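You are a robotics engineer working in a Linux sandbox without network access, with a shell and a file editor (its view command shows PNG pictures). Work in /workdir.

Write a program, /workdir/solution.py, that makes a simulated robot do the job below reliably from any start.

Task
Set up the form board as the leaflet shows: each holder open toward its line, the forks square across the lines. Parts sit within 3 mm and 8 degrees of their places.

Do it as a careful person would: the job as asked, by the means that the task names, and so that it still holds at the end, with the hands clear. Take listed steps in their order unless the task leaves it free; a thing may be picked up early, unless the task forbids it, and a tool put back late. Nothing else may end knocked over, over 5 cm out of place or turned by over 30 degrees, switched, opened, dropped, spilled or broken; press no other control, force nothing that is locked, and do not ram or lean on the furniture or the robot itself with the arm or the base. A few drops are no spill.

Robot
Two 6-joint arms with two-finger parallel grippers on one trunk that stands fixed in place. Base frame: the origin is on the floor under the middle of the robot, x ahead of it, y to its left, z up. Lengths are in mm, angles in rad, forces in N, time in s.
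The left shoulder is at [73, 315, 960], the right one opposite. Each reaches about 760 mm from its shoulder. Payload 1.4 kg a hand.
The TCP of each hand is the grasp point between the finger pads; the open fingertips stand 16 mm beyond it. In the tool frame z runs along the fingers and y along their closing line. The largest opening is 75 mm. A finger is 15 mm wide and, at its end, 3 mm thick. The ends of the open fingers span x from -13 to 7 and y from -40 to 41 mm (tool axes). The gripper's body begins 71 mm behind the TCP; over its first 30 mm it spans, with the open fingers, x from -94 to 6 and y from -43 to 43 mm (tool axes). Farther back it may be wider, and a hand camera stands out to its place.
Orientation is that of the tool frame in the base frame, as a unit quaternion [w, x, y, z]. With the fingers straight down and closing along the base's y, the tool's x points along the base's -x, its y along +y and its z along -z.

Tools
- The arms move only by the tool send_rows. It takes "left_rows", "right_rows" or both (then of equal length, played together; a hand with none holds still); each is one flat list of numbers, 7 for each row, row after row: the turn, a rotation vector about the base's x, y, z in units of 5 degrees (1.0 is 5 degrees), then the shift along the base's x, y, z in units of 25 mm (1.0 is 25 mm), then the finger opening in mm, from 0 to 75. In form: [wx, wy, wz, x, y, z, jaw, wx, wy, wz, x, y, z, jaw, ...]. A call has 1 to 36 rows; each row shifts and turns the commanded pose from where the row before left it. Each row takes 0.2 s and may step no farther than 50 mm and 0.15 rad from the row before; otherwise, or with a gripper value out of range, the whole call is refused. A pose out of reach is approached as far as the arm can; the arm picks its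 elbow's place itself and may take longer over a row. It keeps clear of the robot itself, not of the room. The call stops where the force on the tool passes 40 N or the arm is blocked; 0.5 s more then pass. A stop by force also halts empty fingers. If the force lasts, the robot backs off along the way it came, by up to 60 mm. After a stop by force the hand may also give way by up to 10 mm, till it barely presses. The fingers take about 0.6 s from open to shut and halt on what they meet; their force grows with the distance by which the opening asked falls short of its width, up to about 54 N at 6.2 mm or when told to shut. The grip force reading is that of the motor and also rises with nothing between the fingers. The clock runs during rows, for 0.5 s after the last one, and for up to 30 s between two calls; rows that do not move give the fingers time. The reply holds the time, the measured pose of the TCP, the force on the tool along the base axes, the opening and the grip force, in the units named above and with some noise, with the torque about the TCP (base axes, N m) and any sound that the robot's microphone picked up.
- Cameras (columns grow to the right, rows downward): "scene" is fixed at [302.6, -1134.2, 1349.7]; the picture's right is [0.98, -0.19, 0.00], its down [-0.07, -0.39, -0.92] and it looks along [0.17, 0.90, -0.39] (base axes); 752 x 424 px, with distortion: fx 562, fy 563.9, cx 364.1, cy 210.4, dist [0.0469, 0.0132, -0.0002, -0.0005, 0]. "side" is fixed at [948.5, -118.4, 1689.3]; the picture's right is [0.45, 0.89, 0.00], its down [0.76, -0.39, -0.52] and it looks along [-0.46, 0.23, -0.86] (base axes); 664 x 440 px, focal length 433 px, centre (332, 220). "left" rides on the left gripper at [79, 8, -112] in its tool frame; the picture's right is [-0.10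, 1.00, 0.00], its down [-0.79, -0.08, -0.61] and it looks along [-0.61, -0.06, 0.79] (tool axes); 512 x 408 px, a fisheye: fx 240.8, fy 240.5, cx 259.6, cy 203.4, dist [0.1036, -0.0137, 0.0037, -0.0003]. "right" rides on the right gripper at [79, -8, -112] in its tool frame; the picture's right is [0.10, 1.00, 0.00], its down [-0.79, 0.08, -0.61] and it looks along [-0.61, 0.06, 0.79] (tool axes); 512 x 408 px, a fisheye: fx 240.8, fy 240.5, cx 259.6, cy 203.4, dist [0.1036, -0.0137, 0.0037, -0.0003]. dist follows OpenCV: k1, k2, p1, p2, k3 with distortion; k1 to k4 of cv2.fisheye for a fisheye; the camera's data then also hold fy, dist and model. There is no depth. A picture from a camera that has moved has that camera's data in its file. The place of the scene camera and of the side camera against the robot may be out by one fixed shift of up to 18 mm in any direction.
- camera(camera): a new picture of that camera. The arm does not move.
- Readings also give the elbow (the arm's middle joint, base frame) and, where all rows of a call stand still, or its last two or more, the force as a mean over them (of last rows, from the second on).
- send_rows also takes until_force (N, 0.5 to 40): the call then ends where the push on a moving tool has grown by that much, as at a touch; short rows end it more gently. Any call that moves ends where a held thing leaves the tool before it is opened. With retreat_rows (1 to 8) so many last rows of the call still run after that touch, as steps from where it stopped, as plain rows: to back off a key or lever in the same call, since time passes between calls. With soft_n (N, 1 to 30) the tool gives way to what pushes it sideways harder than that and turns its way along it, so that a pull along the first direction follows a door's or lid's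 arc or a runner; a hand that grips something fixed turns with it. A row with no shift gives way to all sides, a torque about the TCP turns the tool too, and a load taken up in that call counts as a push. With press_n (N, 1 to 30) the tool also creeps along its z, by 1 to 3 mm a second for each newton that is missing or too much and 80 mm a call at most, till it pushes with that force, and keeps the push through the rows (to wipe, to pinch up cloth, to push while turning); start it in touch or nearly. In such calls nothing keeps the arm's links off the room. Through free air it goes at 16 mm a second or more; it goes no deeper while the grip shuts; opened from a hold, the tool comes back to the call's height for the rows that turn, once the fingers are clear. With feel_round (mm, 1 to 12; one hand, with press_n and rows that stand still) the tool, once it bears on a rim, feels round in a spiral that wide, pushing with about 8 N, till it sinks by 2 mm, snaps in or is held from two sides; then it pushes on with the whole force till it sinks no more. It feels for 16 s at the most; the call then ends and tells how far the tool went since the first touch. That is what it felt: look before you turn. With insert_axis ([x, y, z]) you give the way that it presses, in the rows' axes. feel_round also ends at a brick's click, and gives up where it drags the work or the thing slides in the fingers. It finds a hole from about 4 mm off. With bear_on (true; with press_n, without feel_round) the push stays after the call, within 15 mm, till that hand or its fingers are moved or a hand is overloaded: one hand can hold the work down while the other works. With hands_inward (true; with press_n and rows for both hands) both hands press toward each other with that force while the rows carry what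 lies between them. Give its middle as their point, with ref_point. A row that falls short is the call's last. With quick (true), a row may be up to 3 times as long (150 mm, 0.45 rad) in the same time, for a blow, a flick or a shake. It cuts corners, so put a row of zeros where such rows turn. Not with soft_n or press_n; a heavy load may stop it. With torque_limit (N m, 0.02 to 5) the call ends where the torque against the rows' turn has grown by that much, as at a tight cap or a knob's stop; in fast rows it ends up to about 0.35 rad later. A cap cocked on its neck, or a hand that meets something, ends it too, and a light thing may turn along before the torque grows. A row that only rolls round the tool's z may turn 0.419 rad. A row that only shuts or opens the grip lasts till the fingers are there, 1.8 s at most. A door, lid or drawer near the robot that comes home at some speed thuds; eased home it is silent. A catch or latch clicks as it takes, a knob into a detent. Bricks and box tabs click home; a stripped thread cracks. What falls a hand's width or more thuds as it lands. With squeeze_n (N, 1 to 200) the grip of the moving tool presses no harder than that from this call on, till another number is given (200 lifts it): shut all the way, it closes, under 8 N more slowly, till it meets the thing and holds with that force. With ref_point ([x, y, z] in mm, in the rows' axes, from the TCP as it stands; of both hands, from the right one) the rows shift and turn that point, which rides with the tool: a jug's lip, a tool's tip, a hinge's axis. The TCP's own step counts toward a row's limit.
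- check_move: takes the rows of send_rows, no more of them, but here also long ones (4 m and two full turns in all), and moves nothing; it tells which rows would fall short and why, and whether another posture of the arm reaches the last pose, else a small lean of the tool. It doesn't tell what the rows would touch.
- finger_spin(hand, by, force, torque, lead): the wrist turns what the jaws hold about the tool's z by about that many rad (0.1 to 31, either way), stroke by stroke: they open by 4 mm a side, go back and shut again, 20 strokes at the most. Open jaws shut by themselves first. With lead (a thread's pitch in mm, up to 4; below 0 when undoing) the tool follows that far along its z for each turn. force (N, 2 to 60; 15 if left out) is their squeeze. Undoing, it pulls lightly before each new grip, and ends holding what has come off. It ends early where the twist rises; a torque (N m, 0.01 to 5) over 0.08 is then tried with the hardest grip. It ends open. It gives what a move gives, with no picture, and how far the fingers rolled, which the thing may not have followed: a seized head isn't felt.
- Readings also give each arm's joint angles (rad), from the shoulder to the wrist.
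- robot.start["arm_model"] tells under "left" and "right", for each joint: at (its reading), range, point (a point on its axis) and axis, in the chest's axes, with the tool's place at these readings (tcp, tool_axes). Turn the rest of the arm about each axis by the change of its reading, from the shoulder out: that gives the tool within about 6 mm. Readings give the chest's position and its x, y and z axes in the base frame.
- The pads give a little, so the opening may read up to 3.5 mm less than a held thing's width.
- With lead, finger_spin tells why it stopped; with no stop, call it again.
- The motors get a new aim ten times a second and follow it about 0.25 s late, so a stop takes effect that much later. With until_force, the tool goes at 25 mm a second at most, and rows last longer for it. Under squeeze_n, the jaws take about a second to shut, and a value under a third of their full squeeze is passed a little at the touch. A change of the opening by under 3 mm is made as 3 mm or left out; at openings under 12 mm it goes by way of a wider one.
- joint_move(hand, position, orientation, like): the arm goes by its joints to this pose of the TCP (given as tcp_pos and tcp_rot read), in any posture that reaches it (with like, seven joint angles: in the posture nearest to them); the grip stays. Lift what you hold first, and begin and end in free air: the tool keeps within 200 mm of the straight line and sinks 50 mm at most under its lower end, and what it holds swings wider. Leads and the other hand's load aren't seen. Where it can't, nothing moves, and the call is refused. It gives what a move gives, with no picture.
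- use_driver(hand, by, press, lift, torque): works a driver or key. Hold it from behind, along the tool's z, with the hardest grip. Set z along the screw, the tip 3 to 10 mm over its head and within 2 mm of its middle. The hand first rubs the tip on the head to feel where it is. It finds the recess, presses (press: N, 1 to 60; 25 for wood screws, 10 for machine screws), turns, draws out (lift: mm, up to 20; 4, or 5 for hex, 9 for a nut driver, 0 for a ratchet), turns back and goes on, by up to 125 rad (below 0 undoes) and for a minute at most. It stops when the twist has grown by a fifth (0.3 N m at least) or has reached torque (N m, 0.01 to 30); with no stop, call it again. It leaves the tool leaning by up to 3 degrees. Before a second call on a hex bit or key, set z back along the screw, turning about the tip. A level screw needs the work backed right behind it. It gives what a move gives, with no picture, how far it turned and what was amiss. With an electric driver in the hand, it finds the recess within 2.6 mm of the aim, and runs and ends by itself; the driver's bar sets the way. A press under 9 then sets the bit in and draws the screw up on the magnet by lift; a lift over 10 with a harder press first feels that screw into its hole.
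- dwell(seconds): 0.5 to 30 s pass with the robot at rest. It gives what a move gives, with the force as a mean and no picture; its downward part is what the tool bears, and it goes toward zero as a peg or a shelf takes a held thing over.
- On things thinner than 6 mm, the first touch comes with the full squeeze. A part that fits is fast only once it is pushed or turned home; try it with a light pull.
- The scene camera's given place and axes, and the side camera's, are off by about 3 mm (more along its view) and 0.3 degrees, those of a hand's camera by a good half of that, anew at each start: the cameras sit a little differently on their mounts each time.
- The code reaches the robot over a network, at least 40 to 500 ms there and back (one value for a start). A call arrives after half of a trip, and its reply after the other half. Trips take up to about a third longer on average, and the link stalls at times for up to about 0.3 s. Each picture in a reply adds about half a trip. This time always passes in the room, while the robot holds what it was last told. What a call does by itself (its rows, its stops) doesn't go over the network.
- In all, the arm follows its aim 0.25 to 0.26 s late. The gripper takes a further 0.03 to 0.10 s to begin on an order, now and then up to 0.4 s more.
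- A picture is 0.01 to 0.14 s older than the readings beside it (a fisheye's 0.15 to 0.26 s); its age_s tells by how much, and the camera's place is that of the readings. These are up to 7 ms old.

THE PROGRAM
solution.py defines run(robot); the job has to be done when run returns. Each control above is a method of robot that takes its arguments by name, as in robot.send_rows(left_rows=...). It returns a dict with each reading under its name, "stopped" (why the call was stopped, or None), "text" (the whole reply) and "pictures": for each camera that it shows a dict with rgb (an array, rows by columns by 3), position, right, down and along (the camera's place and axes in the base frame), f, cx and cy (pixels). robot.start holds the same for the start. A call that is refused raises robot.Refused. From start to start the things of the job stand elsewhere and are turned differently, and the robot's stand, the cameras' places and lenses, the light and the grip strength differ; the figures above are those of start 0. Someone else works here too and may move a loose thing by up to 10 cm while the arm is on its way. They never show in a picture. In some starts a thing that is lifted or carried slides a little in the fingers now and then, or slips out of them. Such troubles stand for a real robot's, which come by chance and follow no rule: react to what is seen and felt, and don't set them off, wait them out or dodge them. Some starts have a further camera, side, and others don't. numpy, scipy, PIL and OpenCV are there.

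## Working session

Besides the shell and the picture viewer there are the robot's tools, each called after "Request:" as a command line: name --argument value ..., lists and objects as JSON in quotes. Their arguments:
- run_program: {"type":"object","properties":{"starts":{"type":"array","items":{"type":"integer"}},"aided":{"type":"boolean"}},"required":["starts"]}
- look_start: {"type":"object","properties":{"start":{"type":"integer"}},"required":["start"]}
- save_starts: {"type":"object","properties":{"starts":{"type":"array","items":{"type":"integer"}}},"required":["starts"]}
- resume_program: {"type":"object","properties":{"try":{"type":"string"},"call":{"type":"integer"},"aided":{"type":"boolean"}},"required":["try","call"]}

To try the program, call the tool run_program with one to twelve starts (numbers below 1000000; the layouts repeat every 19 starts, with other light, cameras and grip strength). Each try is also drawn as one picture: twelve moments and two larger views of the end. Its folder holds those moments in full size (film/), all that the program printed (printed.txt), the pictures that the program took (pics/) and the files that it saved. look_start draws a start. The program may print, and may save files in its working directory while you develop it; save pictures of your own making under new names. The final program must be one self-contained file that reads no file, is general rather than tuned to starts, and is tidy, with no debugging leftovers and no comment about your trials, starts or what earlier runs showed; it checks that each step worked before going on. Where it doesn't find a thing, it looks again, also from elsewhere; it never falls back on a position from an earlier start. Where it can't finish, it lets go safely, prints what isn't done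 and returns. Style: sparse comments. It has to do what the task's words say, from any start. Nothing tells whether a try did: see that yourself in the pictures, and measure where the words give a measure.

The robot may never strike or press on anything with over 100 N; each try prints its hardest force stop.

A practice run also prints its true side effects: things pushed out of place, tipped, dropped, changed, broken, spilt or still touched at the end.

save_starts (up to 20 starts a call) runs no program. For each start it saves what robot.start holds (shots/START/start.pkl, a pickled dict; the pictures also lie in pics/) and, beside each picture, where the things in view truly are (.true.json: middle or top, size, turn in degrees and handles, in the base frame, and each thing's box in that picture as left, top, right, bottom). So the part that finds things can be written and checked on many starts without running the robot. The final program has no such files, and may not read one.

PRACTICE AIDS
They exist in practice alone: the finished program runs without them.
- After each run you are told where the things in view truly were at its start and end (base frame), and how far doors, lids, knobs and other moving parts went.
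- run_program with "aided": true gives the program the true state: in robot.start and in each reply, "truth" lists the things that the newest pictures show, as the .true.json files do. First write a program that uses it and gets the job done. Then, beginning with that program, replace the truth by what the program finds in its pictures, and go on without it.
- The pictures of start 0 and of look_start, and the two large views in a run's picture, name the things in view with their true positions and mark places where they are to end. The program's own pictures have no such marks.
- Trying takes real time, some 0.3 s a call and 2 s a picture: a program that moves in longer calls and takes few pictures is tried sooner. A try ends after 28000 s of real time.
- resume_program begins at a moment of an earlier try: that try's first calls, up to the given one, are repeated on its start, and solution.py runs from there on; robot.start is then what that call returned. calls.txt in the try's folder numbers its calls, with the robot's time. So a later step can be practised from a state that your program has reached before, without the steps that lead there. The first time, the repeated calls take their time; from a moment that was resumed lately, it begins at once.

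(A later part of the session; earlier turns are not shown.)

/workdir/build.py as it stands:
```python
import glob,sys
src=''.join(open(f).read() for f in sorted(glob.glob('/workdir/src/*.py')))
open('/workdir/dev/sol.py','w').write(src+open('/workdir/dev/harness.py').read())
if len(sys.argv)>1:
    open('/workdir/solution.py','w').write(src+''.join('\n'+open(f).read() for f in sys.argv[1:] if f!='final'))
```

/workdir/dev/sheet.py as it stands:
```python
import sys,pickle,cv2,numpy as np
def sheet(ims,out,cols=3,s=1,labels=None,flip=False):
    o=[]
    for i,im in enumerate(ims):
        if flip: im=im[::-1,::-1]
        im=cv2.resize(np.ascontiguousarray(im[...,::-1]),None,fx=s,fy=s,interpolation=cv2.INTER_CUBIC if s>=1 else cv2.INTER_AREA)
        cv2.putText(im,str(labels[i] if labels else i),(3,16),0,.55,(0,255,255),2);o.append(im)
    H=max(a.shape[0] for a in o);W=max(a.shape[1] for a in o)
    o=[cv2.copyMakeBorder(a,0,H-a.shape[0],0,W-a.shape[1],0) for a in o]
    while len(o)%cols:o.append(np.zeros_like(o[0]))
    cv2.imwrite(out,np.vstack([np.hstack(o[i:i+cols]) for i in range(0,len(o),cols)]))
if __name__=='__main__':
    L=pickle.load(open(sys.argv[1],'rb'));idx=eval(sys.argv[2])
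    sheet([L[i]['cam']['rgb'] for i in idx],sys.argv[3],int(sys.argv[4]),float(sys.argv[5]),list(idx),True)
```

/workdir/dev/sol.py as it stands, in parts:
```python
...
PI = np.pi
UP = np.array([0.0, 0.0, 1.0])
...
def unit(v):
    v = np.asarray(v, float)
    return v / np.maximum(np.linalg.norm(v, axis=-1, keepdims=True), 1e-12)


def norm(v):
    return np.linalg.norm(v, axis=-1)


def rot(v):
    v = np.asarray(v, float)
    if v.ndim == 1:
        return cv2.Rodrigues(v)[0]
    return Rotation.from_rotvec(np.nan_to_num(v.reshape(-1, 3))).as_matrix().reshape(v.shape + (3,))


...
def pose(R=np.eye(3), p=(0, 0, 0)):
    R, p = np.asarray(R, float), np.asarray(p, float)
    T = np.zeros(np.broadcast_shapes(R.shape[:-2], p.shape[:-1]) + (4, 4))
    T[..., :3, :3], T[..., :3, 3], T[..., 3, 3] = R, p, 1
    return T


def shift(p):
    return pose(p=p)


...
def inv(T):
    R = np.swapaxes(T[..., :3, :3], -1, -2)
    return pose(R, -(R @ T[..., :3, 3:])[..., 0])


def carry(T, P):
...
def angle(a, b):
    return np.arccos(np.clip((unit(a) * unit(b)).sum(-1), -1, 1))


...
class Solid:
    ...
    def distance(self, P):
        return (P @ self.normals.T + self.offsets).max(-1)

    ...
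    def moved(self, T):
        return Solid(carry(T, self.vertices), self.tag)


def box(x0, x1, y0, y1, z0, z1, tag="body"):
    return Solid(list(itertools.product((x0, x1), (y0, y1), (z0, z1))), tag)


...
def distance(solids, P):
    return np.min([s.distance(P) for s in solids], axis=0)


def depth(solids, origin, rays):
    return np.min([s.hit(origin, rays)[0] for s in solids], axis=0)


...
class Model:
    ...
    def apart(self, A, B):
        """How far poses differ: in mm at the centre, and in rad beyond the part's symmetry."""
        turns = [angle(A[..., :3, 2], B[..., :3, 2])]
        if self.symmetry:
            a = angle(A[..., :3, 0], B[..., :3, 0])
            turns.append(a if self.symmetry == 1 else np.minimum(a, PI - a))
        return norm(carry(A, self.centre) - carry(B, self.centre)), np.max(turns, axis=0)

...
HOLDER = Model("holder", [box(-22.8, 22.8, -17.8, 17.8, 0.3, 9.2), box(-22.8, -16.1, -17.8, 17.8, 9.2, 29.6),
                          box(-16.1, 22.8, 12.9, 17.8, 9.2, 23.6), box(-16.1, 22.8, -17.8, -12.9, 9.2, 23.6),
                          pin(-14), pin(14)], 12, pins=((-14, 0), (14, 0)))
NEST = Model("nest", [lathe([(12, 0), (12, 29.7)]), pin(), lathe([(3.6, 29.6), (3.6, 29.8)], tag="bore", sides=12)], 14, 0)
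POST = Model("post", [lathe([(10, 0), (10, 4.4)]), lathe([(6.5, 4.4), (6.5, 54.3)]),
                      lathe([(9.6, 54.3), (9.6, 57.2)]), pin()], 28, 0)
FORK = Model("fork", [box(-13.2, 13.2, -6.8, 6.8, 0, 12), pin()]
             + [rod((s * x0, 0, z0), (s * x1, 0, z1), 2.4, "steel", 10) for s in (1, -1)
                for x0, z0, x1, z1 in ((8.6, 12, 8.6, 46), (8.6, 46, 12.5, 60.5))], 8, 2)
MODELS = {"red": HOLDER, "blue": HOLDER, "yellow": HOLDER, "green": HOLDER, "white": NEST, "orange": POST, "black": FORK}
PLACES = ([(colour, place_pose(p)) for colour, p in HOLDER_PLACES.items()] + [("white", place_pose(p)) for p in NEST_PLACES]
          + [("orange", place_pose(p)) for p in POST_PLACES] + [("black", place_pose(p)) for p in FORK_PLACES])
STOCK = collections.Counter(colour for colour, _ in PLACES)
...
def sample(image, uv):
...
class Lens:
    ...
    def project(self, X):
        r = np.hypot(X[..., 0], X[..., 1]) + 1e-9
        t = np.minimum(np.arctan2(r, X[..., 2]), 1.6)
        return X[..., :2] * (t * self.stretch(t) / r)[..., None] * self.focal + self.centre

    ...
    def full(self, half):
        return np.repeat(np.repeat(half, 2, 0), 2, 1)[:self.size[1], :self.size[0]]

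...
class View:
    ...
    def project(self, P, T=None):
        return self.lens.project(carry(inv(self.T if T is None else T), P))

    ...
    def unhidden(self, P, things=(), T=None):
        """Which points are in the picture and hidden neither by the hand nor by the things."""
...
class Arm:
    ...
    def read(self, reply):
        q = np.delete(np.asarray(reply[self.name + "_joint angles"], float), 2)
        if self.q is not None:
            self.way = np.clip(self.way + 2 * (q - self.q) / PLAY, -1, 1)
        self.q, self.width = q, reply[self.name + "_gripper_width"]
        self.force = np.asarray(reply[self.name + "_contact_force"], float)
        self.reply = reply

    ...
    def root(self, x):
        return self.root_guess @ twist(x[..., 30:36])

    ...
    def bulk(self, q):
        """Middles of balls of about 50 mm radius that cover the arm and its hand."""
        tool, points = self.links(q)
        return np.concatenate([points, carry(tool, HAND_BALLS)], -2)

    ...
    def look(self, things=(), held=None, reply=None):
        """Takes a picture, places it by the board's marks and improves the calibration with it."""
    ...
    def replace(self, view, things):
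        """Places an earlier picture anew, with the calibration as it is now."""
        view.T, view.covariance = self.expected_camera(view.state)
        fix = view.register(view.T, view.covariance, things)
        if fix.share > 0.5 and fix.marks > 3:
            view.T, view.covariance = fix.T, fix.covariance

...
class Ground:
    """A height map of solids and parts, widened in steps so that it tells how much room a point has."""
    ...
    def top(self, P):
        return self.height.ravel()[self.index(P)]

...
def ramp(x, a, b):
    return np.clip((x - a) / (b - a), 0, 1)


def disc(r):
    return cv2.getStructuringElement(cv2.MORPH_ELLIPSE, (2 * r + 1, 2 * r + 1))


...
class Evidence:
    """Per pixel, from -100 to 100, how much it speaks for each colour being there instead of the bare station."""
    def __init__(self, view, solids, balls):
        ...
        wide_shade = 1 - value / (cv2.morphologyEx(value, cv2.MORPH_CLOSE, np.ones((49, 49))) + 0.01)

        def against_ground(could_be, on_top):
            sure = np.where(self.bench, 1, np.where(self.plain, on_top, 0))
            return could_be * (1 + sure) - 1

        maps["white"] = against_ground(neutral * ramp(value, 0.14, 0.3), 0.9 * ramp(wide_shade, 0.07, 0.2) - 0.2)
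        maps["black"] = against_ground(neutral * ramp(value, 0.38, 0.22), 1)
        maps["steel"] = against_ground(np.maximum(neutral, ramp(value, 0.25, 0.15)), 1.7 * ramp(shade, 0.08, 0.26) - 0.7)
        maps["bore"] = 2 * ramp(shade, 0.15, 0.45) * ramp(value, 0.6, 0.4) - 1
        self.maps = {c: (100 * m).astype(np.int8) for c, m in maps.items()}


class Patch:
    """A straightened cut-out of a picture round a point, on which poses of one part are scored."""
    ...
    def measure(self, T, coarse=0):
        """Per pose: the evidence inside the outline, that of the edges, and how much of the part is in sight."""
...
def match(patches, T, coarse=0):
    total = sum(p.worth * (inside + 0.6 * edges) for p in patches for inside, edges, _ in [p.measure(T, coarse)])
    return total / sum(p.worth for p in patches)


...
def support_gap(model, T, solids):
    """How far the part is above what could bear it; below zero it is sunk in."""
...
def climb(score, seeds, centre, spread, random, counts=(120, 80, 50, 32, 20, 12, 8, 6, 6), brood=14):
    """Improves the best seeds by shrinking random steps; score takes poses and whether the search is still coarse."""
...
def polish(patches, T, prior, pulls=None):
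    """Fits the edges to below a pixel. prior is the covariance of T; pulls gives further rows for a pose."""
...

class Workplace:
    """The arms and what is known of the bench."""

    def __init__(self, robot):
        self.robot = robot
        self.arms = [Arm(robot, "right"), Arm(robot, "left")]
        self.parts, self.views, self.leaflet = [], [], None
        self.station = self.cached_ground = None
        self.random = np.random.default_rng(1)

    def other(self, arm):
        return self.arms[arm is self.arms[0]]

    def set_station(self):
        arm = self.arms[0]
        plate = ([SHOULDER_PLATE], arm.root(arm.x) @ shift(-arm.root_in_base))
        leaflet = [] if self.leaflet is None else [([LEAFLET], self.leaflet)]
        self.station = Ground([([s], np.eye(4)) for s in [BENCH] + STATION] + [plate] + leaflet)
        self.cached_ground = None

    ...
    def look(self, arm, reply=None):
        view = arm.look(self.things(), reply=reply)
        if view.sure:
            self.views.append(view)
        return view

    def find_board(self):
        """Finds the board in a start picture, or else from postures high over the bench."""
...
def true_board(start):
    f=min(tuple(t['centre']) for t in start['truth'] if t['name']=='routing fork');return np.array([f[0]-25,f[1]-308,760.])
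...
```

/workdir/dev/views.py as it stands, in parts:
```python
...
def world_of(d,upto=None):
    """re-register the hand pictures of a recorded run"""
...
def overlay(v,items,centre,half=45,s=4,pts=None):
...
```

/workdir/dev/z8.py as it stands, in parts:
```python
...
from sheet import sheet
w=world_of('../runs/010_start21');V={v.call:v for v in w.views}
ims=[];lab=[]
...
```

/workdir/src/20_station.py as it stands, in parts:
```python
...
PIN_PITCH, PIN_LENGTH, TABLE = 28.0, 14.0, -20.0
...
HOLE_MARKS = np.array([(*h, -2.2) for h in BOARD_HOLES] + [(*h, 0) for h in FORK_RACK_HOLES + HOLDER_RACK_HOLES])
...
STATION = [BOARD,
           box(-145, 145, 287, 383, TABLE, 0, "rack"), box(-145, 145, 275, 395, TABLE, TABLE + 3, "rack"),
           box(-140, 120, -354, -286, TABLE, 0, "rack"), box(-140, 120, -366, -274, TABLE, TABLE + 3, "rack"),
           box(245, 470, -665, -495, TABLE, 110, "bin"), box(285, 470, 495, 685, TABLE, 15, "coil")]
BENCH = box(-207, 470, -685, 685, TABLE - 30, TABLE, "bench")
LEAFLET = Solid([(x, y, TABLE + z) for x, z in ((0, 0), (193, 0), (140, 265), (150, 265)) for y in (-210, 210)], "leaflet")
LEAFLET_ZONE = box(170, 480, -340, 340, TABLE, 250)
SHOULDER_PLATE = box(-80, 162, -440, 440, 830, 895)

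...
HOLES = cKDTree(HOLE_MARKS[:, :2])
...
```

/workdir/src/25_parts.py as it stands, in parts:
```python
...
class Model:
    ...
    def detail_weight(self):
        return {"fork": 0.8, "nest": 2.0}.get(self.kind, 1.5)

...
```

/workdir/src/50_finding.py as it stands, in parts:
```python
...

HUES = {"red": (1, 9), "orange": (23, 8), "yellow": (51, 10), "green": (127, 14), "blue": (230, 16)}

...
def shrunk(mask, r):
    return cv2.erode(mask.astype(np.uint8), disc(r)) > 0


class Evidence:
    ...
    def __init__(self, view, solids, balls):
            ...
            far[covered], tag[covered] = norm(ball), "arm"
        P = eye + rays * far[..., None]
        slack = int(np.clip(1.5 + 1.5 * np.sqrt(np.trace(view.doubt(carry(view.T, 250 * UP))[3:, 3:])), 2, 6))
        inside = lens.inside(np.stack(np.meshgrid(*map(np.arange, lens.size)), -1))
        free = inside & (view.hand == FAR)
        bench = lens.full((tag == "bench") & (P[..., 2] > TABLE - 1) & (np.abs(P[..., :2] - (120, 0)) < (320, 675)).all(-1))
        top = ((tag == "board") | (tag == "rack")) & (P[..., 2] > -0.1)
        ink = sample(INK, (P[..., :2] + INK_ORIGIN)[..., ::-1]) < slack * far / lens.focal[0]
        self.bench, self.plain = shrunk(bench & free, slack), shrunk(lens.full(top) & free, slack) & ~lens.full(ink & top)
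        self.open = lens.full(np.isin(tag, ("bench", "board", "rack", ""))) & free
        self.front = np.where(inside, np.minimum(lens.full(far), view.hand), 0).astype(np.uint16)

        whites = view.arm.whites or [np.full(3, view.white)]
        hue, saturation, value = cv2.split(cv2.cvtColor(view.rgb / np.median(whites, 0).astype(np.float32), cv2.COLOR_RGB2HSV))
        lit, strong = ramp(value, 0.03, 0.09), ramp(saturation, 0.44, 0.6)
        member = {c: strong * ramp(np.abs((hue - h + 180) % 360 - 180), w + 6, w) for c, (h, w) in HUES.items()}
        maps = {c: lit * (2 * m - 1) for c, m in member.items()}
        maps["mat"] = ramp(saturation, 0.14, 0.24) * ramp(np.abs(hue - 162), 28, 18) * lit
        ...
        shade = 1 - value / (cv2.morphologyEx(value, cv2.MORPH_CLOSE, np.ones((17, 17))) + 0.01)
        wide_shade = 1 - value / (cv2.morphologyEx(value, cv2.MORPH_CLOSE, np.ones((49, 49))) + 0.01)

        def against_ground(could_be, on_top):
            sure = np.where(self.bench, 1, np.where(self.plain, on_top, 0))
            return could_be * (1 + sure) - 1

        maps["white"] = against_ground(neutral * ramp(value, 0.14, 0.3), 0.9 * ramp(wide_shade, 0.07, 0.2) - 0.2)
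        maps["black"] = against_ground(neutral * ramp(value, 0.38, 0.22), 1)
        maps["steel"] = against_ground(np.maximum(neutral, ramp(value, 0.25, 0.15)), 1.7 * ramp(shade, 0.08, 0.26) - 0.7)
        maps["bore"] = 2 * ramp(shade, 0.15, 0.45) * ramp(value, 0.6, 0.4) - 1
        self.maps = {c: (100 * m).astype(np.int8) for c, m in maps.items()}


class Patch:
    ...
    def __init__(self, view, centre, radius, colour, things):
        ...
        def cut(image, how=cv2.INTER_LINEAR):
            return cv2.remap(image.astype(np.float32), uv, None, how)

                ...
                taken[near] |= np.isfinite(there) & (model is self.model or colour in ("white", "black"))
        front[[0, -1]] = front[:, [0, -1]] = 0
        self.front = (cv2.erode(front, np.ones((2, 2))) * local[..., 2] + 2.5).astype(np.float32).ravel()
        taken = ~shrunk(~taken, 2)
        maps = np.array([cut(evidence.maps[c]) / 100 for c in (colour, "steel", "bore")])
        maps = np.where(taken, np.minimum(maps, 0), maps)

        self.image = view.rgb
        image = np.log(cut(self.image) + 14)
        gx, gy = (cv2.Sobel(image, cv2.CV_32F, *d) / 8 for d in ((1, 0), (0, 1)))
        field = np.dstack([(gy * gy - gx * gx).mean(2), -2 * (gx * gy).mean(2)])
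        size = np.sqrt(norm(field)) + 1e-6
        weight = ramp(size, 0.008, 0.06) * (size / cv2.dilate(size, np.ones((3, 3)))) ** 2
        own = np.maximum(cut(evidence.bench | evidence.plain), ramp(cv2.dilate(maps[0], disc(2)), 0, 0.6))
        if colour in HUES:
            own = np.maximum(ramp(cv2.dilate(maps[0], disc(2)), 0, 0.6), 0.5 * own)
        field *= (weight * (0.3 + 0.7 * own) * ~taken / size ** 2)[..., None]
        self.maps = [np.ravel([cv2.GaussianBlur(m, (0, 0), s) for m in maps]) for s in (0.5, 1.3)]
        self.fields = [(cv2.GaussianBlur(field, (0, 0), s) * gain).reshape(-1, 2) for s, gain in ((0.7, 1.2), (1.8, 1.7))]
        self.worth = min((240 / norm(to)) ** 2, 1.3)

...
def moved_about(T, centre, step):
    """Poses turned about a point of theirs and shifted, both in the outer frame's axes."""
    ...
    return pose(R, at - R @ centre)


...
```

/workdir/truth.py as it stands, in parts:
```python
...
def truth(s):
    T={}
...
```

View /workdir/v/s.png

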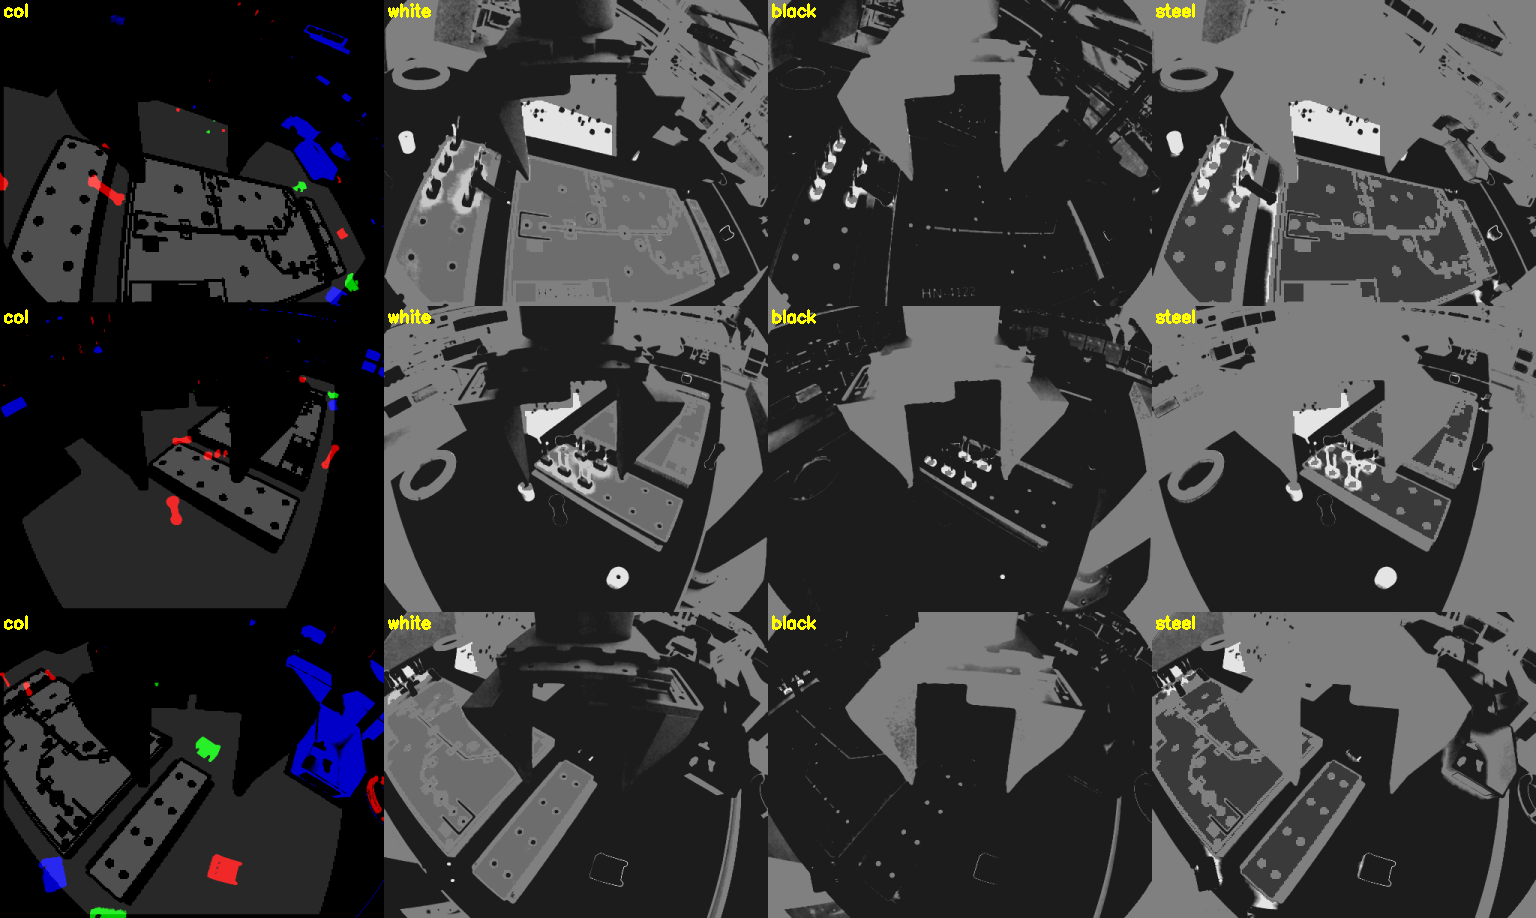

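```bash
cd /workdir && python3 - <<'E'
s=open('/workdir/src/50_finding.py').read()
s=s.replace('''np.maximum(neutral, ramp(value, 0.25, 0.15)), 1.7''','''np.maximum(neutral * (0.7 + 0.3 * ramp(value, 0.1, 0.2)), 0.6 * ramp(value, 0.25, 0.15)),
                                       1.7''')
s+='''

def hole_of(model, T):
    """The pose in which the part would sit if its pins are in holes now, else None."""
    tips = carry(T, model.pins - PIN_LENGTH * UP)
    gap, k = HOLES.query(tips[:, :2])
    if gap.max() > 5 or tips[:, 2].max() > -5 or T[2, 2] < 0.95 or len(set(k)) < len(k):
        return None
    holes = HOLE_MARKS[k] * (1, 1, 0)
    way = holes[1] - holes[0] if len(k) > 1 else T[:3, 0]
    return pose(rot(UP * np.arctan2(way[1], way[0])), holes.mean(0))


def resting_pulls(model, solids):
    """Rows for polish that keep a part on what bears it, or in its holes."""
    def pulls(T):
        seat, lever = hole_of(model, T), T[:3, 3] - carry(T, model.centre)
        rows, lean = [], np.cross(T[:3, 2], UP)
        if seat is not None:
            rows += [np.r_[np.cross(lever, d), d, d @ (seat - T)[:3, 3]] / s for d, s in zip(np.eye(3), (0.5, 0.5, 3))]
        else:
            gap = support_gap(model, T, solids)
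            rows.append(np.r_[0, 0, 0, UP, -gap] / (0.7 + 0.25 * gap ** 2))
        if T[2, 2] > np.cos(0.1):
            rows += [np.r_[d, 0, 0, 0, d @ lean] / (0.01 + 10 * lean @ lean) for d in np.eye(3)[:2]]
        return np.array(rows)
    return pulls


def seeds_near(model, centre, random, count=1500):
    R = Rotation.random(count, random_state=random).as_matrix()
    R[::5] = rot(UP * random.uniform(0, 2 * PI, (len(R[::5]), 1)))
    scatter = {"post": 7, "fork": 4}.get(model.kind, 4)
    seeds = [pose(R, centre + random.normal(size=(count, 3)) * scatter - R @ model.centre)]
    if len(model.pins) == 1:
        yaws = rot(UP * np.arange(0, PI, 0.15 if model.symmetry else 9)[:, None])
        seeds += [pose(yaws, (*HOLES.data[k], 0)) for k in HOLES.query_ball_point(centre[:2], 25)]
    return np.concatenate(seeds + [T[None] for _, T in PLACES if norm(T[:2, 3] - centre[:2]) < 25])


def blobs(view, colour):
    """Rays through the middles of the patches of a colour, and how far the station lies behind them."""
    e = view.evidence
    mask = cv2.morphologyEx(((e.maps[colour] > 25) & e.open).astype(np.uint8), cv2.MORPH_CLOSE, disc(1))
    _, _, stats, middles = cv2.connectedComponentsWithStats(cv2.morphologyEx(mask, cv2.MORPH_OPEN, disc(1)))
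    rays, eye = view.rays(middles[1:]), view.T[:3, 3]
    reach = eye[2] / np.maximum(-rays[:, 2], 1e-3)
    area = stats[1:, 4] * (reach / view.lens.focal[0]) ** 2
    keep = (reach < 520) & (area > (50 if colour == "black" else 110)) & (area < 9000)
    return rays[keep], reach[keep]
'''
open('/workdir/src/50_finding.py','w').write(s)

s=open('/workdir/src/60_workplace.py').read()
s=s.replace('''        view = arm.look(self.things(), reply=reply)
        if view.sure:
            self.views.append(view)
        return view
''','''        view = arm.look(self.things(), reply=reply)
        view.balls, view.number = self.other(arm).bulk(self.other(arm).q), next(self.numbers)
        if view.sure:
            self.views = self.views[-45:] + [view]
        return view
''')
s=s.replace('''        self.random = np.random.default_rng(1)
''','''        self.random, self.numbers = np.random.default_rng(1), itertools.count()
''')
s=s.replace('''        plate = ([SHOULDER_PLATE], arm.root(arm.x) @ shift(-arm.root_in_base))
        leaflet = [] if self.leaflet is None else [([LEAFLET], self.leaflet)]
        self.station = Ground([([s], np.eye(4)) for s in [BENCH] + STATION] + [plate] + leaflet)
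''','''        self.solids = [BENCH] + STATION + [SHOULDER_PLATE.moved(arm.root(arm.x) @ shift(-arm.root_in_base))]
        self.solids += [] if self.leaflet is None else [LEAFLET.moved(self.leaflet)]
        self.station = Ground([([s], np.eye(4)) for s in self.solids])
''')
s=s.replace("self.station = self.cached_ground = None","self.solids = self.station = self.cached_ground = None")
open('/workdir/src/60_workplace.py','w').write(s)
s=open('/workdir/src/20_station.py').read()
s=s.replace("SHOULDER_PLATE = box(-80, 162, -440, 440, 830, 895)",'SHOULDER_PLATE = box(-80, 162, -440, 440, 830, 895, "robot")')
open('/workdir/src/20_station.py','w').write(s)
E
cat > src/65_lookout.py <<'E'

# ---------------------------------------------------------------- keeping track of the parts

Fit = collections.namedtuple("Fit", "T covariance value inside edges lead")


class Part:
    def __init__(self, colour, fit, since):
        self.colour, self.model, self.since = colour, MODELS[colour], since
        self.take(fit)

    def take(self, fit):
        self.fit, self.T = fit, fit.T

    @property
    def centre(self):
        return carry(self.T, self.model.centre)


class Lookout(Workplace):
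    def read_views(self, views):
        for view in views:
            view.evidence = Evidence(view, self.solids, view.balls)

    def find_leaflet(self):
        """Lays the leaflet's foot where no picture shows the mat, with mat round it."""
        cells = np.stack(np.meshgrid(np.arange(100, 500, 3.0), np.arange(-480, 480, 3.0), [TABLE], indexing="ij"), -1)[:, :, 0]
        mat = np.zeros(cells.shape[:2], np.float32)
        for view in self.views:
            seen = view.evidence.maps["mat"] * view.evidence.bench / np.float32(100)
            uv = view.project(cells)
            mat += sample(seen, uv) * view.lens.inside(uv) * (norm(cells - view.T[:3, 3]) < 600)
        mat = cv2.GaussianBlur(ramp(mat, 0.3, 1), (0, 0), 1)

        def border(out):
            return np.array([(-out, y, 0) for y in np.linspace(-210, 210, 43)]
                            + [(x, s * (210 + out), 0) for s in (1, -1) for x in np.arange(0, 90, 6)])

        def score(T):
            def seen(P):
                return sample(mat, ((carry(T, P)[..., :2] - cells[0, 0, :2]) / 3)[..., ::-1]).mean(1)
            return seen(border(5)) + seen(border(16)) - 2 * seen(border(-5)) - 2 * seen(border(-25) + (10, 0, 0))

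        best, spread = np.array([230, 0, 0.0]), np.array([90, 170, 0.45])
        for k in range(7):
            tried = best + self.random.uniform(-1, 1, (3000 if k else 12000, 3)) * spread * 0.45 ** k
            T = pose(rot(UP * tried[:, 2:]), tried * (1, 1, 0))
            value = score(T)
            best = tried[value.argmax()]
        if value.max() > 0.6:
            self.leaflet = T[value.argmax()]
            self.set_station()
        return value.max()

    def best_views(self, views, centre, things, count=4):
        """The pictures that show a place best, from different sides, oldest first."""
        P = centre + 9 * np.vstack([np.eye(3), -np.eye(3)[:2], np.zeros(3)])
        rays = unit(np.array([v.T[:3, 3] for v in views]) - centre)
        worth = np.array([self.shown(v, P, things).mean() ** 2 * min((230 / norm(v.T[:3, 3] - centre)) ** 2, 1.3) for v in views])
        chosen, least = [], 0.12 * worth.max()
        while len(chosen) < count and worth.max() > least:
            chosen.append(worth.argmax())
            worth *= np.clip(angle(rays, rays[chosen[-1]]) / 0.6, 0.3, 1)
            worth[chosen] = 0
        return [views[k] for k in sorted(chosen)]

    @staticmethod
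    def shown(view, P, things=()):
        at = np.clip(np.rint(view.project(P)).astype(int), 0, view.lens.size - 1)
        return view.unhidden(P, things) & (view.evidence.front[at[..., 1], at[..., 0]] > norm(P - view.T[:3, 3]) - 3)

    def fit(self, colour, centre, views, things, guess=None):
        """The pose of a part near a place: searched among all poses, or only near a guess."""
        model = MODELS[colour]
        patches = [Patch(v, centre, model.radius + norm(model.middle - model.centre) + 18, colour, things) for v in views]
        bearing = [s for s in self.solids if s.distance(centre) < model.radius + 50]
        bearing += [s.moved(T) for m, T in things if norm(carry(T, m.centre) - centre) < 45 for s in m.solids if s.tag == "body"]

        def score(T, coarse=0):
            gap = support_gap(model, T, bearing)
            unlikely = np.minimum(0.03 * np.maximum(gap - 1.5, 0), 0.4) + 0.06 * np.maximum(-gap - 1.5, 0)
            return match(patches, T, coarse) - unlikely * (0.4 if coarse else 1)

        if guess is None:
            T, value = climb(score, seeds_near(model, centre, self.random), model.centre, np.repeat([0.3, 4], 3), self.random)
        else:
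            T, value = climb(score, guess[None], model.centre, np.repeat([0.06, 2], 3), self.random, (1,) * 6, 50)
        rivals = [0]
        for k in range(1, len(T)):
            if len(rivals) < 3 and model.apart(T[rivals], T[k])[1].min() > 0.45:
                rivals.append(k)
        prior = np.diag(np.repeat([0.08, 4.0], 3) ** 2)
        fits = [polish(patches, T[k], prior, resting_pulls(model, bearing)) for k in rivals]
        values = np.maximum(score(np.array([f[0] for f in fits])), value[rivals] - 0.03)
        best = values.argmax()
        inside, edges, seen = sum(p.worth * np.array(p.measure(fits[best][0][None]))[:, 0] for p in patches)
        lead = values[best] - np.max(np.delete(values, best), initial=values[best] - 1)
        return Fit(*fits[best], values[best], inside / (seen + 0.05), edges / (seen + 0.05), lead)

    def candidates(self, colour, views):
        """Places where patches of a colour in the pictures agree, with their votes."""
        found = [(v.T[:3, 3], ray, reach) for v in views for ray, reach in zip(*blobs(v, colour))]
        if not found:
            return []
        heights = np.arange(-10, {"orange": 36, "black": 14}.get(colour, 24), 3.0)
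        P = np.array([eye + np.outer(reach + heights / ray[2], ray) for eye, ray, reach in found])
        above = P[..., 2] - self.station.top(P)
        votes, weight = np.zeros(P.shape[:2]), np.full(P.shape[:2], 0.3)
        for v in views:
            worth = self.shown(v, P) * np.minimum((260 / norm(P - v.T[:3, 3])) ** 2, 1)
            votes += worth * sample(cv2.blur(v.evidence.maps[colour] / np.float32(100), (5, 5)), v.project(P))
            weight += worth
        votes = votes / weight - 0.002 * np.abs(above - 18) - 2 * ((above < 2) | (above > 70))
        best = votes.argmax(1)
        return sorted(((votes[i, k], P[i, k], found[i][0]) for i, k in enumerate(best)), key=lambda c: -c[0])

    def explained(self, P, eye):
        """Whether a known part lies on the line from the eye through the point."""
        rays = unit(P + 2.5 * np.vstack([np.eye(3), -np.eye(3)]) - eye)
        return any(np.isfinite(depth(m.solids, carry(inv(T), eye), rays @ T[:3, :3])).any()
                   for m, T in self.things() if norm(np.cross(rays[0], carry(T, m.middle) - eye)) < m.radius + 5)

    def missing(self, colour):
        return STOCK[colour] - sum(p.colour == colour for p in self.parts)

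    def detect(self, views, colours):
        """Adds the parts of these colours that the pictures show and that are not known yet."""
        for colour in colours:
            tried = []
            for vote, P, eye in self.candidates(colour, views):
                if vote < 0.08 or len(tried) > 12 or (self.missing(colour) <= 0 and vote < 0.4):
                    break
                if self.explained(P, eye) or any(norm(P - Q) < 9 for Q in tried):
                    continue
                tried.append(P)
                chosen = self.best_views(views, P, self.things())
                fit = chosen and self.fit(colour, P, chosen, self.things())
                if fit and self.believable(colour, fit):
                    self.parts.append(Part(colour, fit, views[0].number))
                elif fit:
                    print("  no", colour, P.round(), round(vote, 2), np.array(fit[2:]))

    def believable(self, colour, fit):
        model = MODELS[colour]
        mine = carry(fit.T, model.few_points)
        overlap = max((np.mean(distance(m.solids, carry(inv(T), mine)) < -1) for m, T in self.things()), default=0)
        return fit.value > 0.3 and fit.inside + 0.6 * fit.edges > 0.5 and overlap < 0.1

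    def refit(self, part, search=False):
        things = self.things(part)
        views = self.best_views([v for v in self.views if v.number >= part.since], part.centre, things)
        if views:
            part.take(self.fit(part.colour, part.centre, views, things, None if search else part.T))

    def take_stock(self):
        """Reads the first round of pictures: the leaflet's place, then the parts."""
        for view in self.views:
            view.arm.replace(view, [])
        self.read_views(self.views)
        print("leaflet", self.find_leaflet())
        self.read_views(self.views)
        self.detect(self.views, ["red", "blue", "yellow", "green", "orange", "black", "white"])
        for view in self.views:
            view.arm.replace(view, self.things())
        for part in self.parts:
            self.refit(part, search=part.fit.lead < 0.15)
E
sed -i 's/^class Workplace:/class Workplace:/' src/60_workplace.py
cat >> dev/harness.py <<'E'
def true_parts(tr):
    B=true_board({'truth':tr}) if not isinstance(tr,tuple) else tr[1]
    if isinstance(tr,tuple): tr=tr[0]
    out=[]
    for t in tr:
        m={'clip':NEST,'guid':POST,'conn':HOLDER,'rout':FORK}.get(t['name'][:4])
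        if m is not None: out.append((m,np.array(t['centre'])-B,t))
    return out
def compare(parts,TP,quiet=False):
    out=[]
    for p in parts:
        c=carry(p.T,p.model.middle);m,ct,t=min((x for x in TP if x[0] is p.model),key=lambda x:norm(x[1]-c))
        tilt=np.degrees(angle(p.T[:3,2],UP));yaw=np.degrees(np.arctan2(p.T[1,0],p.T[0,0]))
        dy={HOLDER:(yaw-t['yaw'])%360-180,FORK:(yaw-t['yaw'])%180-90}.get(m,0)
        bad=norm(c-ct)>3 or abs(tilt-t['tilt'])>5 or (abs(dy)>5 and t['tilt']<60)
        out.append((norm(c-ct),tilt-t['tilt'],bad))
        if bad or not quiet: print('%-6s'%p.colour,ct.astype(int),'err',(c-ct).round(1),'tilt %.0f/%d dyaw %.0f'%(tilt,t['tilt'],dy),np.array(p.fit[2:]),'BAD' if bad else '')
    return np.array(out)
E
cat > dev/p1.py <<'E'
from views import *
import sys;sys.path.insert(0,'..')
from truth import truth
from sheet import sheet
import sol
for d in sys.argv[1:]:
    s=int(d.split('start')[1])%19
    import views;views.Workplace=Lookout
    w=world_of('../runs/'+d);t=time.time();w.take_stock()
    print(d,'time %.1f'%(time.time()-t),len(w.parts),None if w.leaflet is None else (w.leaflet[:2,3],np.degrees(w.leaflet[1,0])))
    e=compare(w.parts,true_parts(truth(s)),len(sys.argv)>2);print('mean err',e[:,0].mean(),'max',e[:,0].max(),'min lead',min(p.fit.lead for p in w.parts),'min val',min(p.fit.value for p in w.parts))
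ims=[]
for p in w.parts:
    for v in w.best_views(w.views,p.centre,w.things(p),2): ims.append(overlay(v,[(p.model,p.T)],carry(p.T,p.model.middle),38,2))
sheet(ims,'../v/s.png',10,1,['']*len(ims))
E
python3 build.py && cd dev && python3 p1.py 010_start21
```

```text
leaflet 1.7181063
  no black [ 37. 309.   8.] 0.82 [0.35 0.32 0.08 1.  ]
  no black [ 39. 362.   2.] 0.79 [0.34 0.3  0.14 1.  ]
  no black [ 88. 361.   2.] 0.71 [0.43 0.34 0.15 1.  ]
  no black [ 12. 361.   5.] 0.64 [0.41 0.32 0.14 1.  ]
  no black [ 13. 309.   5.] 0.64 [0.3  0.28 0.05 1.  ]
  no black [ 85. 309.   8.] 0.58 [0.26 0.25 0.07 1.  ]
  no black [ 65. 361.   2.] 0.42 [0.42 0.31 0.15 1.  ]
  no black [ 60. 362.  11.] 0.39 [0.42 0.33 0.14 1.  ]
  no black [133. 360.   5.] 0.38 [0.14 0.05 0.12 1.  ]
  no black [114. 360.   5.] 0.32 [0.13 0.06 0.13 1.  ]
  no black [ 46. 304.   2.] 0.31 [0.31 0.28 0.05 1.  ]
  no black [ 62. 312.   5.] 0.19 [0.29 0.27 0.07 1.  ]
  no black [ 28. 306.   5.] 0.11 [0.32 0.3  0.05 1.  ]
  no white [ 55. 365.   2.] 0.6 [ 0.14  0.14 -0.06  0.03]
  no white [ 15. 324.   2.] 0.58 [ 0.24  0.26 -0.09  0.02]
  no white [ 39. 320.   8.] 0.56 [ 0.28  0.33 -0.12  0.02]
  no white [ 63. 325.   2.] 0.48 [ 0.3   0.32 -0.04  1.  ]
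010_start21 time 30.0 10 (array([245.7 ,  85.03]), np.float64(3.9145087058519783))
red    [ -14 -455    2] err [ 0.  -0.4  0. ] tilt 1/0 dyaw 0 [0.99 0.74 0.46 1.  ] 
blue   [-181 -246   -2] err [ 0.3 -0.4  0.2] tilt 42/42 dyaw 0 [0.98 0.76 0.29 1.  ] 
yellow [ 170 -314   -2] err [-0.4 -0.   0.4] tilt 89/90 dyaw -0 [0.73 0.66 0.3  0.08] 
green  [-173 -360    2] err [-0.   0.3 -0. ] tilt 0/0 dyaw 0 [1.   0.8  0.29 1.  ] 
orange [ 46 273   0] err [-0.4 -0.9 -0.8] tilt 63/62 dyaw 0 [0.77 0.65 0.21 1.  ] 
orange [140 273   0] err [-0.2 -1.2  1.6] tilt 63/62 dyaw 0 [0.87 0.65 0.29 1.  ] 
orange [ 16 443  17] err [ 0.6  0.1 -1. ] tilt 0/0 dyaw 0 [0.92 0.67 0.38 1.  ] 
orange [-180  149   16] err [0.4 0.2 0.1] tilt 0/0 dyaw 0 [0.91 0.73 0.31 1.  ] 
white  [ 96 443   2] err [ 0.7  0.  -0. ] tilt 0/0 dyaw 0 [1.03 0.77 0.38 1.  ] 
white  [-107  472    2] err [-0.4  0.6  0.5] tilt 0/0 dyaw 0 [0.89 0.67 0.35 1.  ] 
mean err 0.8262978888146927 max 1.9919704226663852 min lead 0.0782954744243437 min val 0.7252429241305869
```

```bash
cd /workdir/dev && cat > z9.py <<'E'
from views import *
import views;views.Workplace=Lookout
from sheet import sheet
w=world_of('../runs/010_start21')
for v in w.views: v.arm.replace(v,[])
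w.read_views(w.views)
F=[(FORK,shift((*h,0))) for h in ((25,308),(25,362),(75,308),(75,362),(125,362))]
ims=[];lab=[]
for k in (1,3):
  c=F[k][1][:3,3]+(0,0,25)
  for v in w.best_views(w.views,c-(0,0,15),[],3):
    p=Patch(v,c,50,'black',[]);n=2*p.half+1;print(v.call,np.array(p.measure(F[k][1][None])).T)
    ims.append(overlay(v,[F[k]],c,40,4));lab.append(v.call)
    m=p.maps[0].reshape(3,n,n);f=norm(p.fields[0]).reshape(n,n)
    ims.append(cv2.resize((np.dstack([m[0]*.5+.5,m[1]*.5+.5,f]).clip(0,1)*255).astype(np.uint8),(320,320))[::-1,::-1]);lab.append('')
sheet(ims,'../v/s.png',4,1,lab)
E
python3 z9.py
```

```text
22 [[0.36 0.08 0.97]]
30 [[0.28 0.11 0.66]]
32 [[0.1  0.09 1.  ]]
22 [[0.44 0.07 0.94]]
30 [[0.36 0.18 0.97]]
32 [[0.17 0.09 1.  ]]
```

View /workdir/v/s.png

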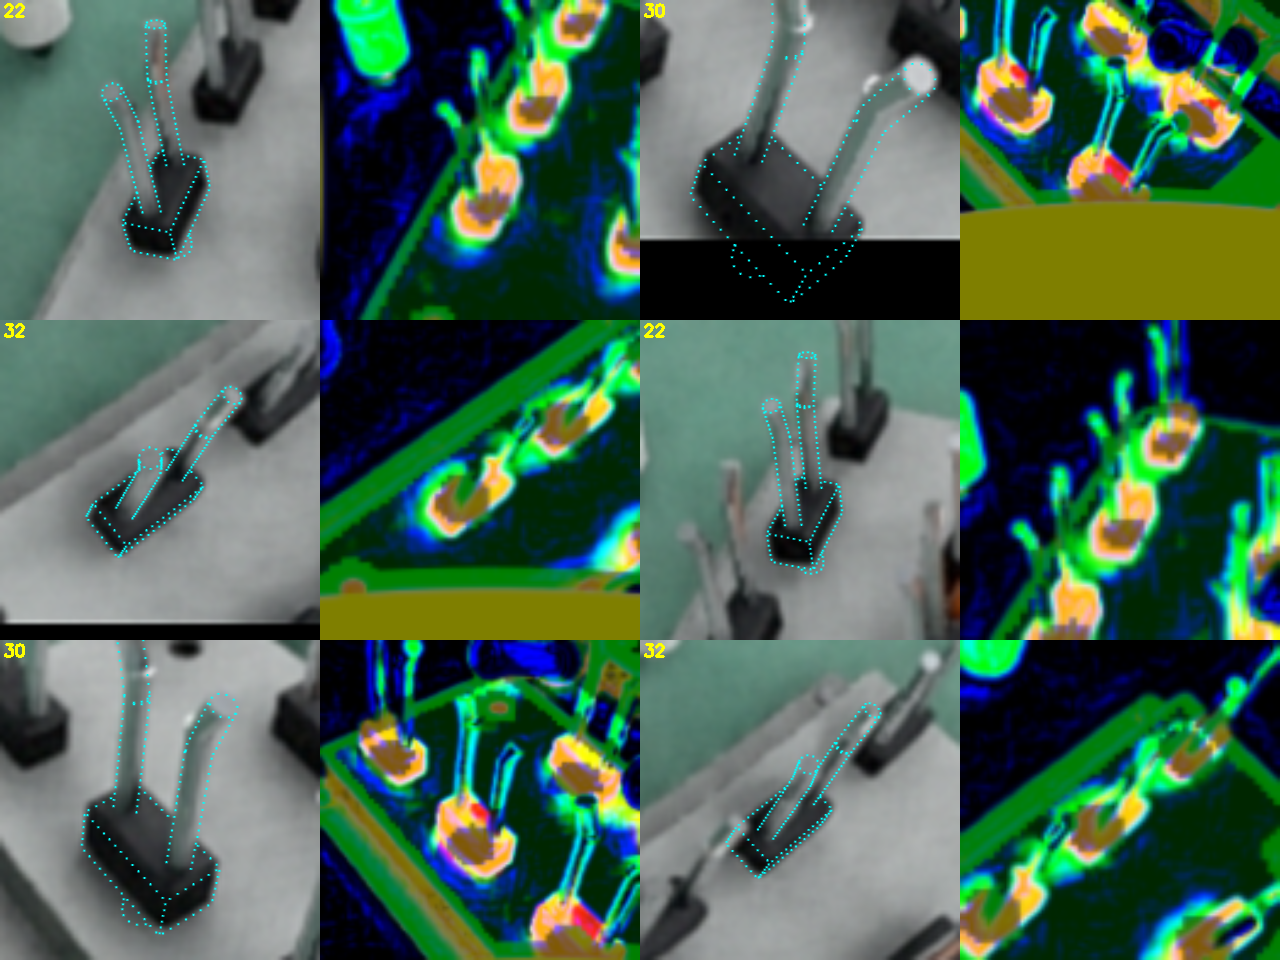

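```bash
cd /workdir && python3 - <<'E'
s=open('/workdir/src/50_finding.py').read()
s=s.replace('''        self.bench, self.plain = shrunk(bench & free, slack), shrunk(lens.full(top) & free, slack) & ~lens.full(ink & top)
''','''        self.bench, top = shrunk(bench & free, slack), shrunk(lens.full(top) & free, slack)
        self.plain = top & ~lens.full(ink)
''')
s=s.replace('''        def against_ground(could_be, on_top):
            sure = np.where(self.bench, 1, np.where(self.plain, on_top, 0))''','''        def against_ground(could_be, on_top, on_ink=0.0):
            sure = np.where(self.bench, 1, np.where(self.plain, on_top, on_ink * top))''')
s=s.replace('ramp(value, 0.38, 0.22), 1)','ramp(value, 0.38, 0.24), 1, 0.6)')
s=s.replace('''    _, _, stats, middles = cv2.connectedComponentsWithStats(cv2.morphologyEx(mask, cv2.MORPH_OPEN, disc(1)))
''','''    count, labels, _, middles = cv2.connectedComponentsWithStats(cv2.morphologyEx(mask, cv2.MORPH_OPEN, disc(1)))
    pixels = np.bincount(labels[e.maps[colour] > 62], minlength=count)
''').replace('area = stats[1:, 4] *','area = pixels[1:] *')
s=s.replace("np.log(cut(self.image) + 14)","np.log(cut(self.image) + TUNE[0])").replace("ramp(size, 0.008, 0.06) * (size / cv2.dilate(size, np.ones((3, 3)))) ** 2","ramp(size, TUNE[1], TUNE[2]) * (size / cv2.dilate(size, np.ones((3, 3)))) ** TUNE[3]")
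s=s.replace('HUES = {','TUNE = [14, .008, .06, 2]\nHUES = {')
open('/workdir/src/50_finding.py','w').write(s)
s=open('/workdir/src/25_parts.py').read()
s=s.replace('"fork": 0.8','"fork": 0.5')
open('/workdir/src/25_parts.py','w').write(s)
s=open('/workdir/src/65_lookout.py').read()
s=s.replace('fit.inside + 0.6 * fit.edges > 0.5','fit.inside + 0.6 * fit.edges > 0.36')
open('/workdir/src/65_lookout.py','w').write(s)
E
python3 build.py; cd dev; cat > z10.py <<'E'
from views import *
import views,sol;views.Workplace=Lookout
w=world_of('../runs/010_start21');w.take_stock()
for tune in ([14,.008,.06,2],[14,.008,.06,1],[40,.006,.04,2],[40,.006,.04,1],[100,.004,.025,2],[100,.004,.025,1],[100,.004,.015,2],[250,.002,.012,2]):
    sol.TUNE[:]=tune;out=collections.defaultdict(list)
    for p in w.parts:
        P=[Patch(v,p.centre,60,p.colour,w.things(p)) for v in w.best_views(w.views,p.centre,w.things(p))]
        T=np.concatenate([p.T[None],moved_about(p.T,p.model.centre,w.random.normal(size=(100,6))*np.repeat([.1,1.5],3))])
        e=np.mean([x.measure(T)[1] for x in P],0);out[p.model.kind].append((e[0],e[1:].mean(),(e[0]-e[1:].mean())/e[1:].std()))
    print(tune,{k:np.mean(v,0) for k,v in out.items()})
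E
python3 z10.py
```

```text
leaflet 1.7181063
  no black [114. 360.  11.] 0.48 [0.31 0.23 0.14 1.  ]
  no black [124. 361.   2.] 0.4 [0.33 0.24 0.14 1.  ]
  no black [ 46. 305.   2.] 0.39 [-0.08 -0.04 -0.13  0.02]
  no white [ 15. 324.   2.] 0.57 [ 0.1   0.18 -0.16  0.03]
  no white [ 39. 320.   8.] 0.55 [ 0.08  0.16 -0.12  0.01]
[14, 0.008, 0.06, 2] {'holder': array([0.29, 0.13, 3.1 ], dtype=float32), 'post': array([0.29, 0.14, 2.47], dtype=float32), 'fork': array([0.1 , 0.  , 4.07], dtype=float32), 'nest': array([0.36, 0.15, 2.55], dtype=float32)}
[14, 0.008, 0.06, 1] {'holder': array([0.4 , 0.22, 2.7 ], dtype=float32), 'post': array([0.38, 0.23, 2.15], dtype=float32), 'fork': array([0.16, 0.05, 3.65], dtype=float32), 'nest': array([0.47, 0.26, 2.12], dtype=float32)}
[40, 0.006, 0.04, 2] {'holder': array([0.31, 0.14, 2.96], dtype=float32), 'post': array([0.31, 0.15, 2.48], dtype=float32), 'fork': array([0.11, 0.  , 4.16], dtype=float32), 'nest': array([0.36, 0.15, 2.46], dtype=float32)}
[40, 0.006, 0.04, 1] {'holder': array([0.42, 0.23, 2.63], dtype=float32), 'post': array([0.39, 0.24, 2.22], dtype=float32), 'fork': array([0.17, 0.05, 3.62], dtype=float32), 'nest': array([0.47, 0.24, 2.42], dtype=float32)}
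[100, 0.004, 0.025, 2] {'holder': array([0.32, 0.14, 3.06], dtype=float32), 'post': array([0.32, 0.16, 2.45], dtype=float32), 'fork': array([0.11, 0.01, 3.84], dtype=float32), 'nest': array([0.37, 0.16, 2.43], dtype=float32)}
[100, 0.004, 0.025, 1] {'holder': array([0.43, 0.24, 2.72], dtype=float32), 'post': array([0.41, 0.24, 2.11], dtype=float32), 'fork': array([0.17, 0.05, 3.98], dtype=float32), 'nest': array([0.48, 0.25, 2.31], dtype=float32)}
[100, 0.004, 0.015, 2] {'holder': array([0.32, 0.14, 3.05], dtype=float32), 'post': array([0.32, 0.16, 2.4 ], dtype=float32), 'fork': array([0.11, 0.01, 3.98], dtype=float32), 'nest': array([0.37, 0.16, 2.54], dtype=float32)}
[250, 0.002, 0.012, 2] {'holder': array([0.33, 0.15, 3.02], dtype=float32), 'post': array([0.33, 0.16, 2.45], dtype=float32), 'fork': array([0.11, 0.01, 4.09], dtype=float32), 'nest': array([0.37, 0.15, 2.89], dtype=float32)}
```

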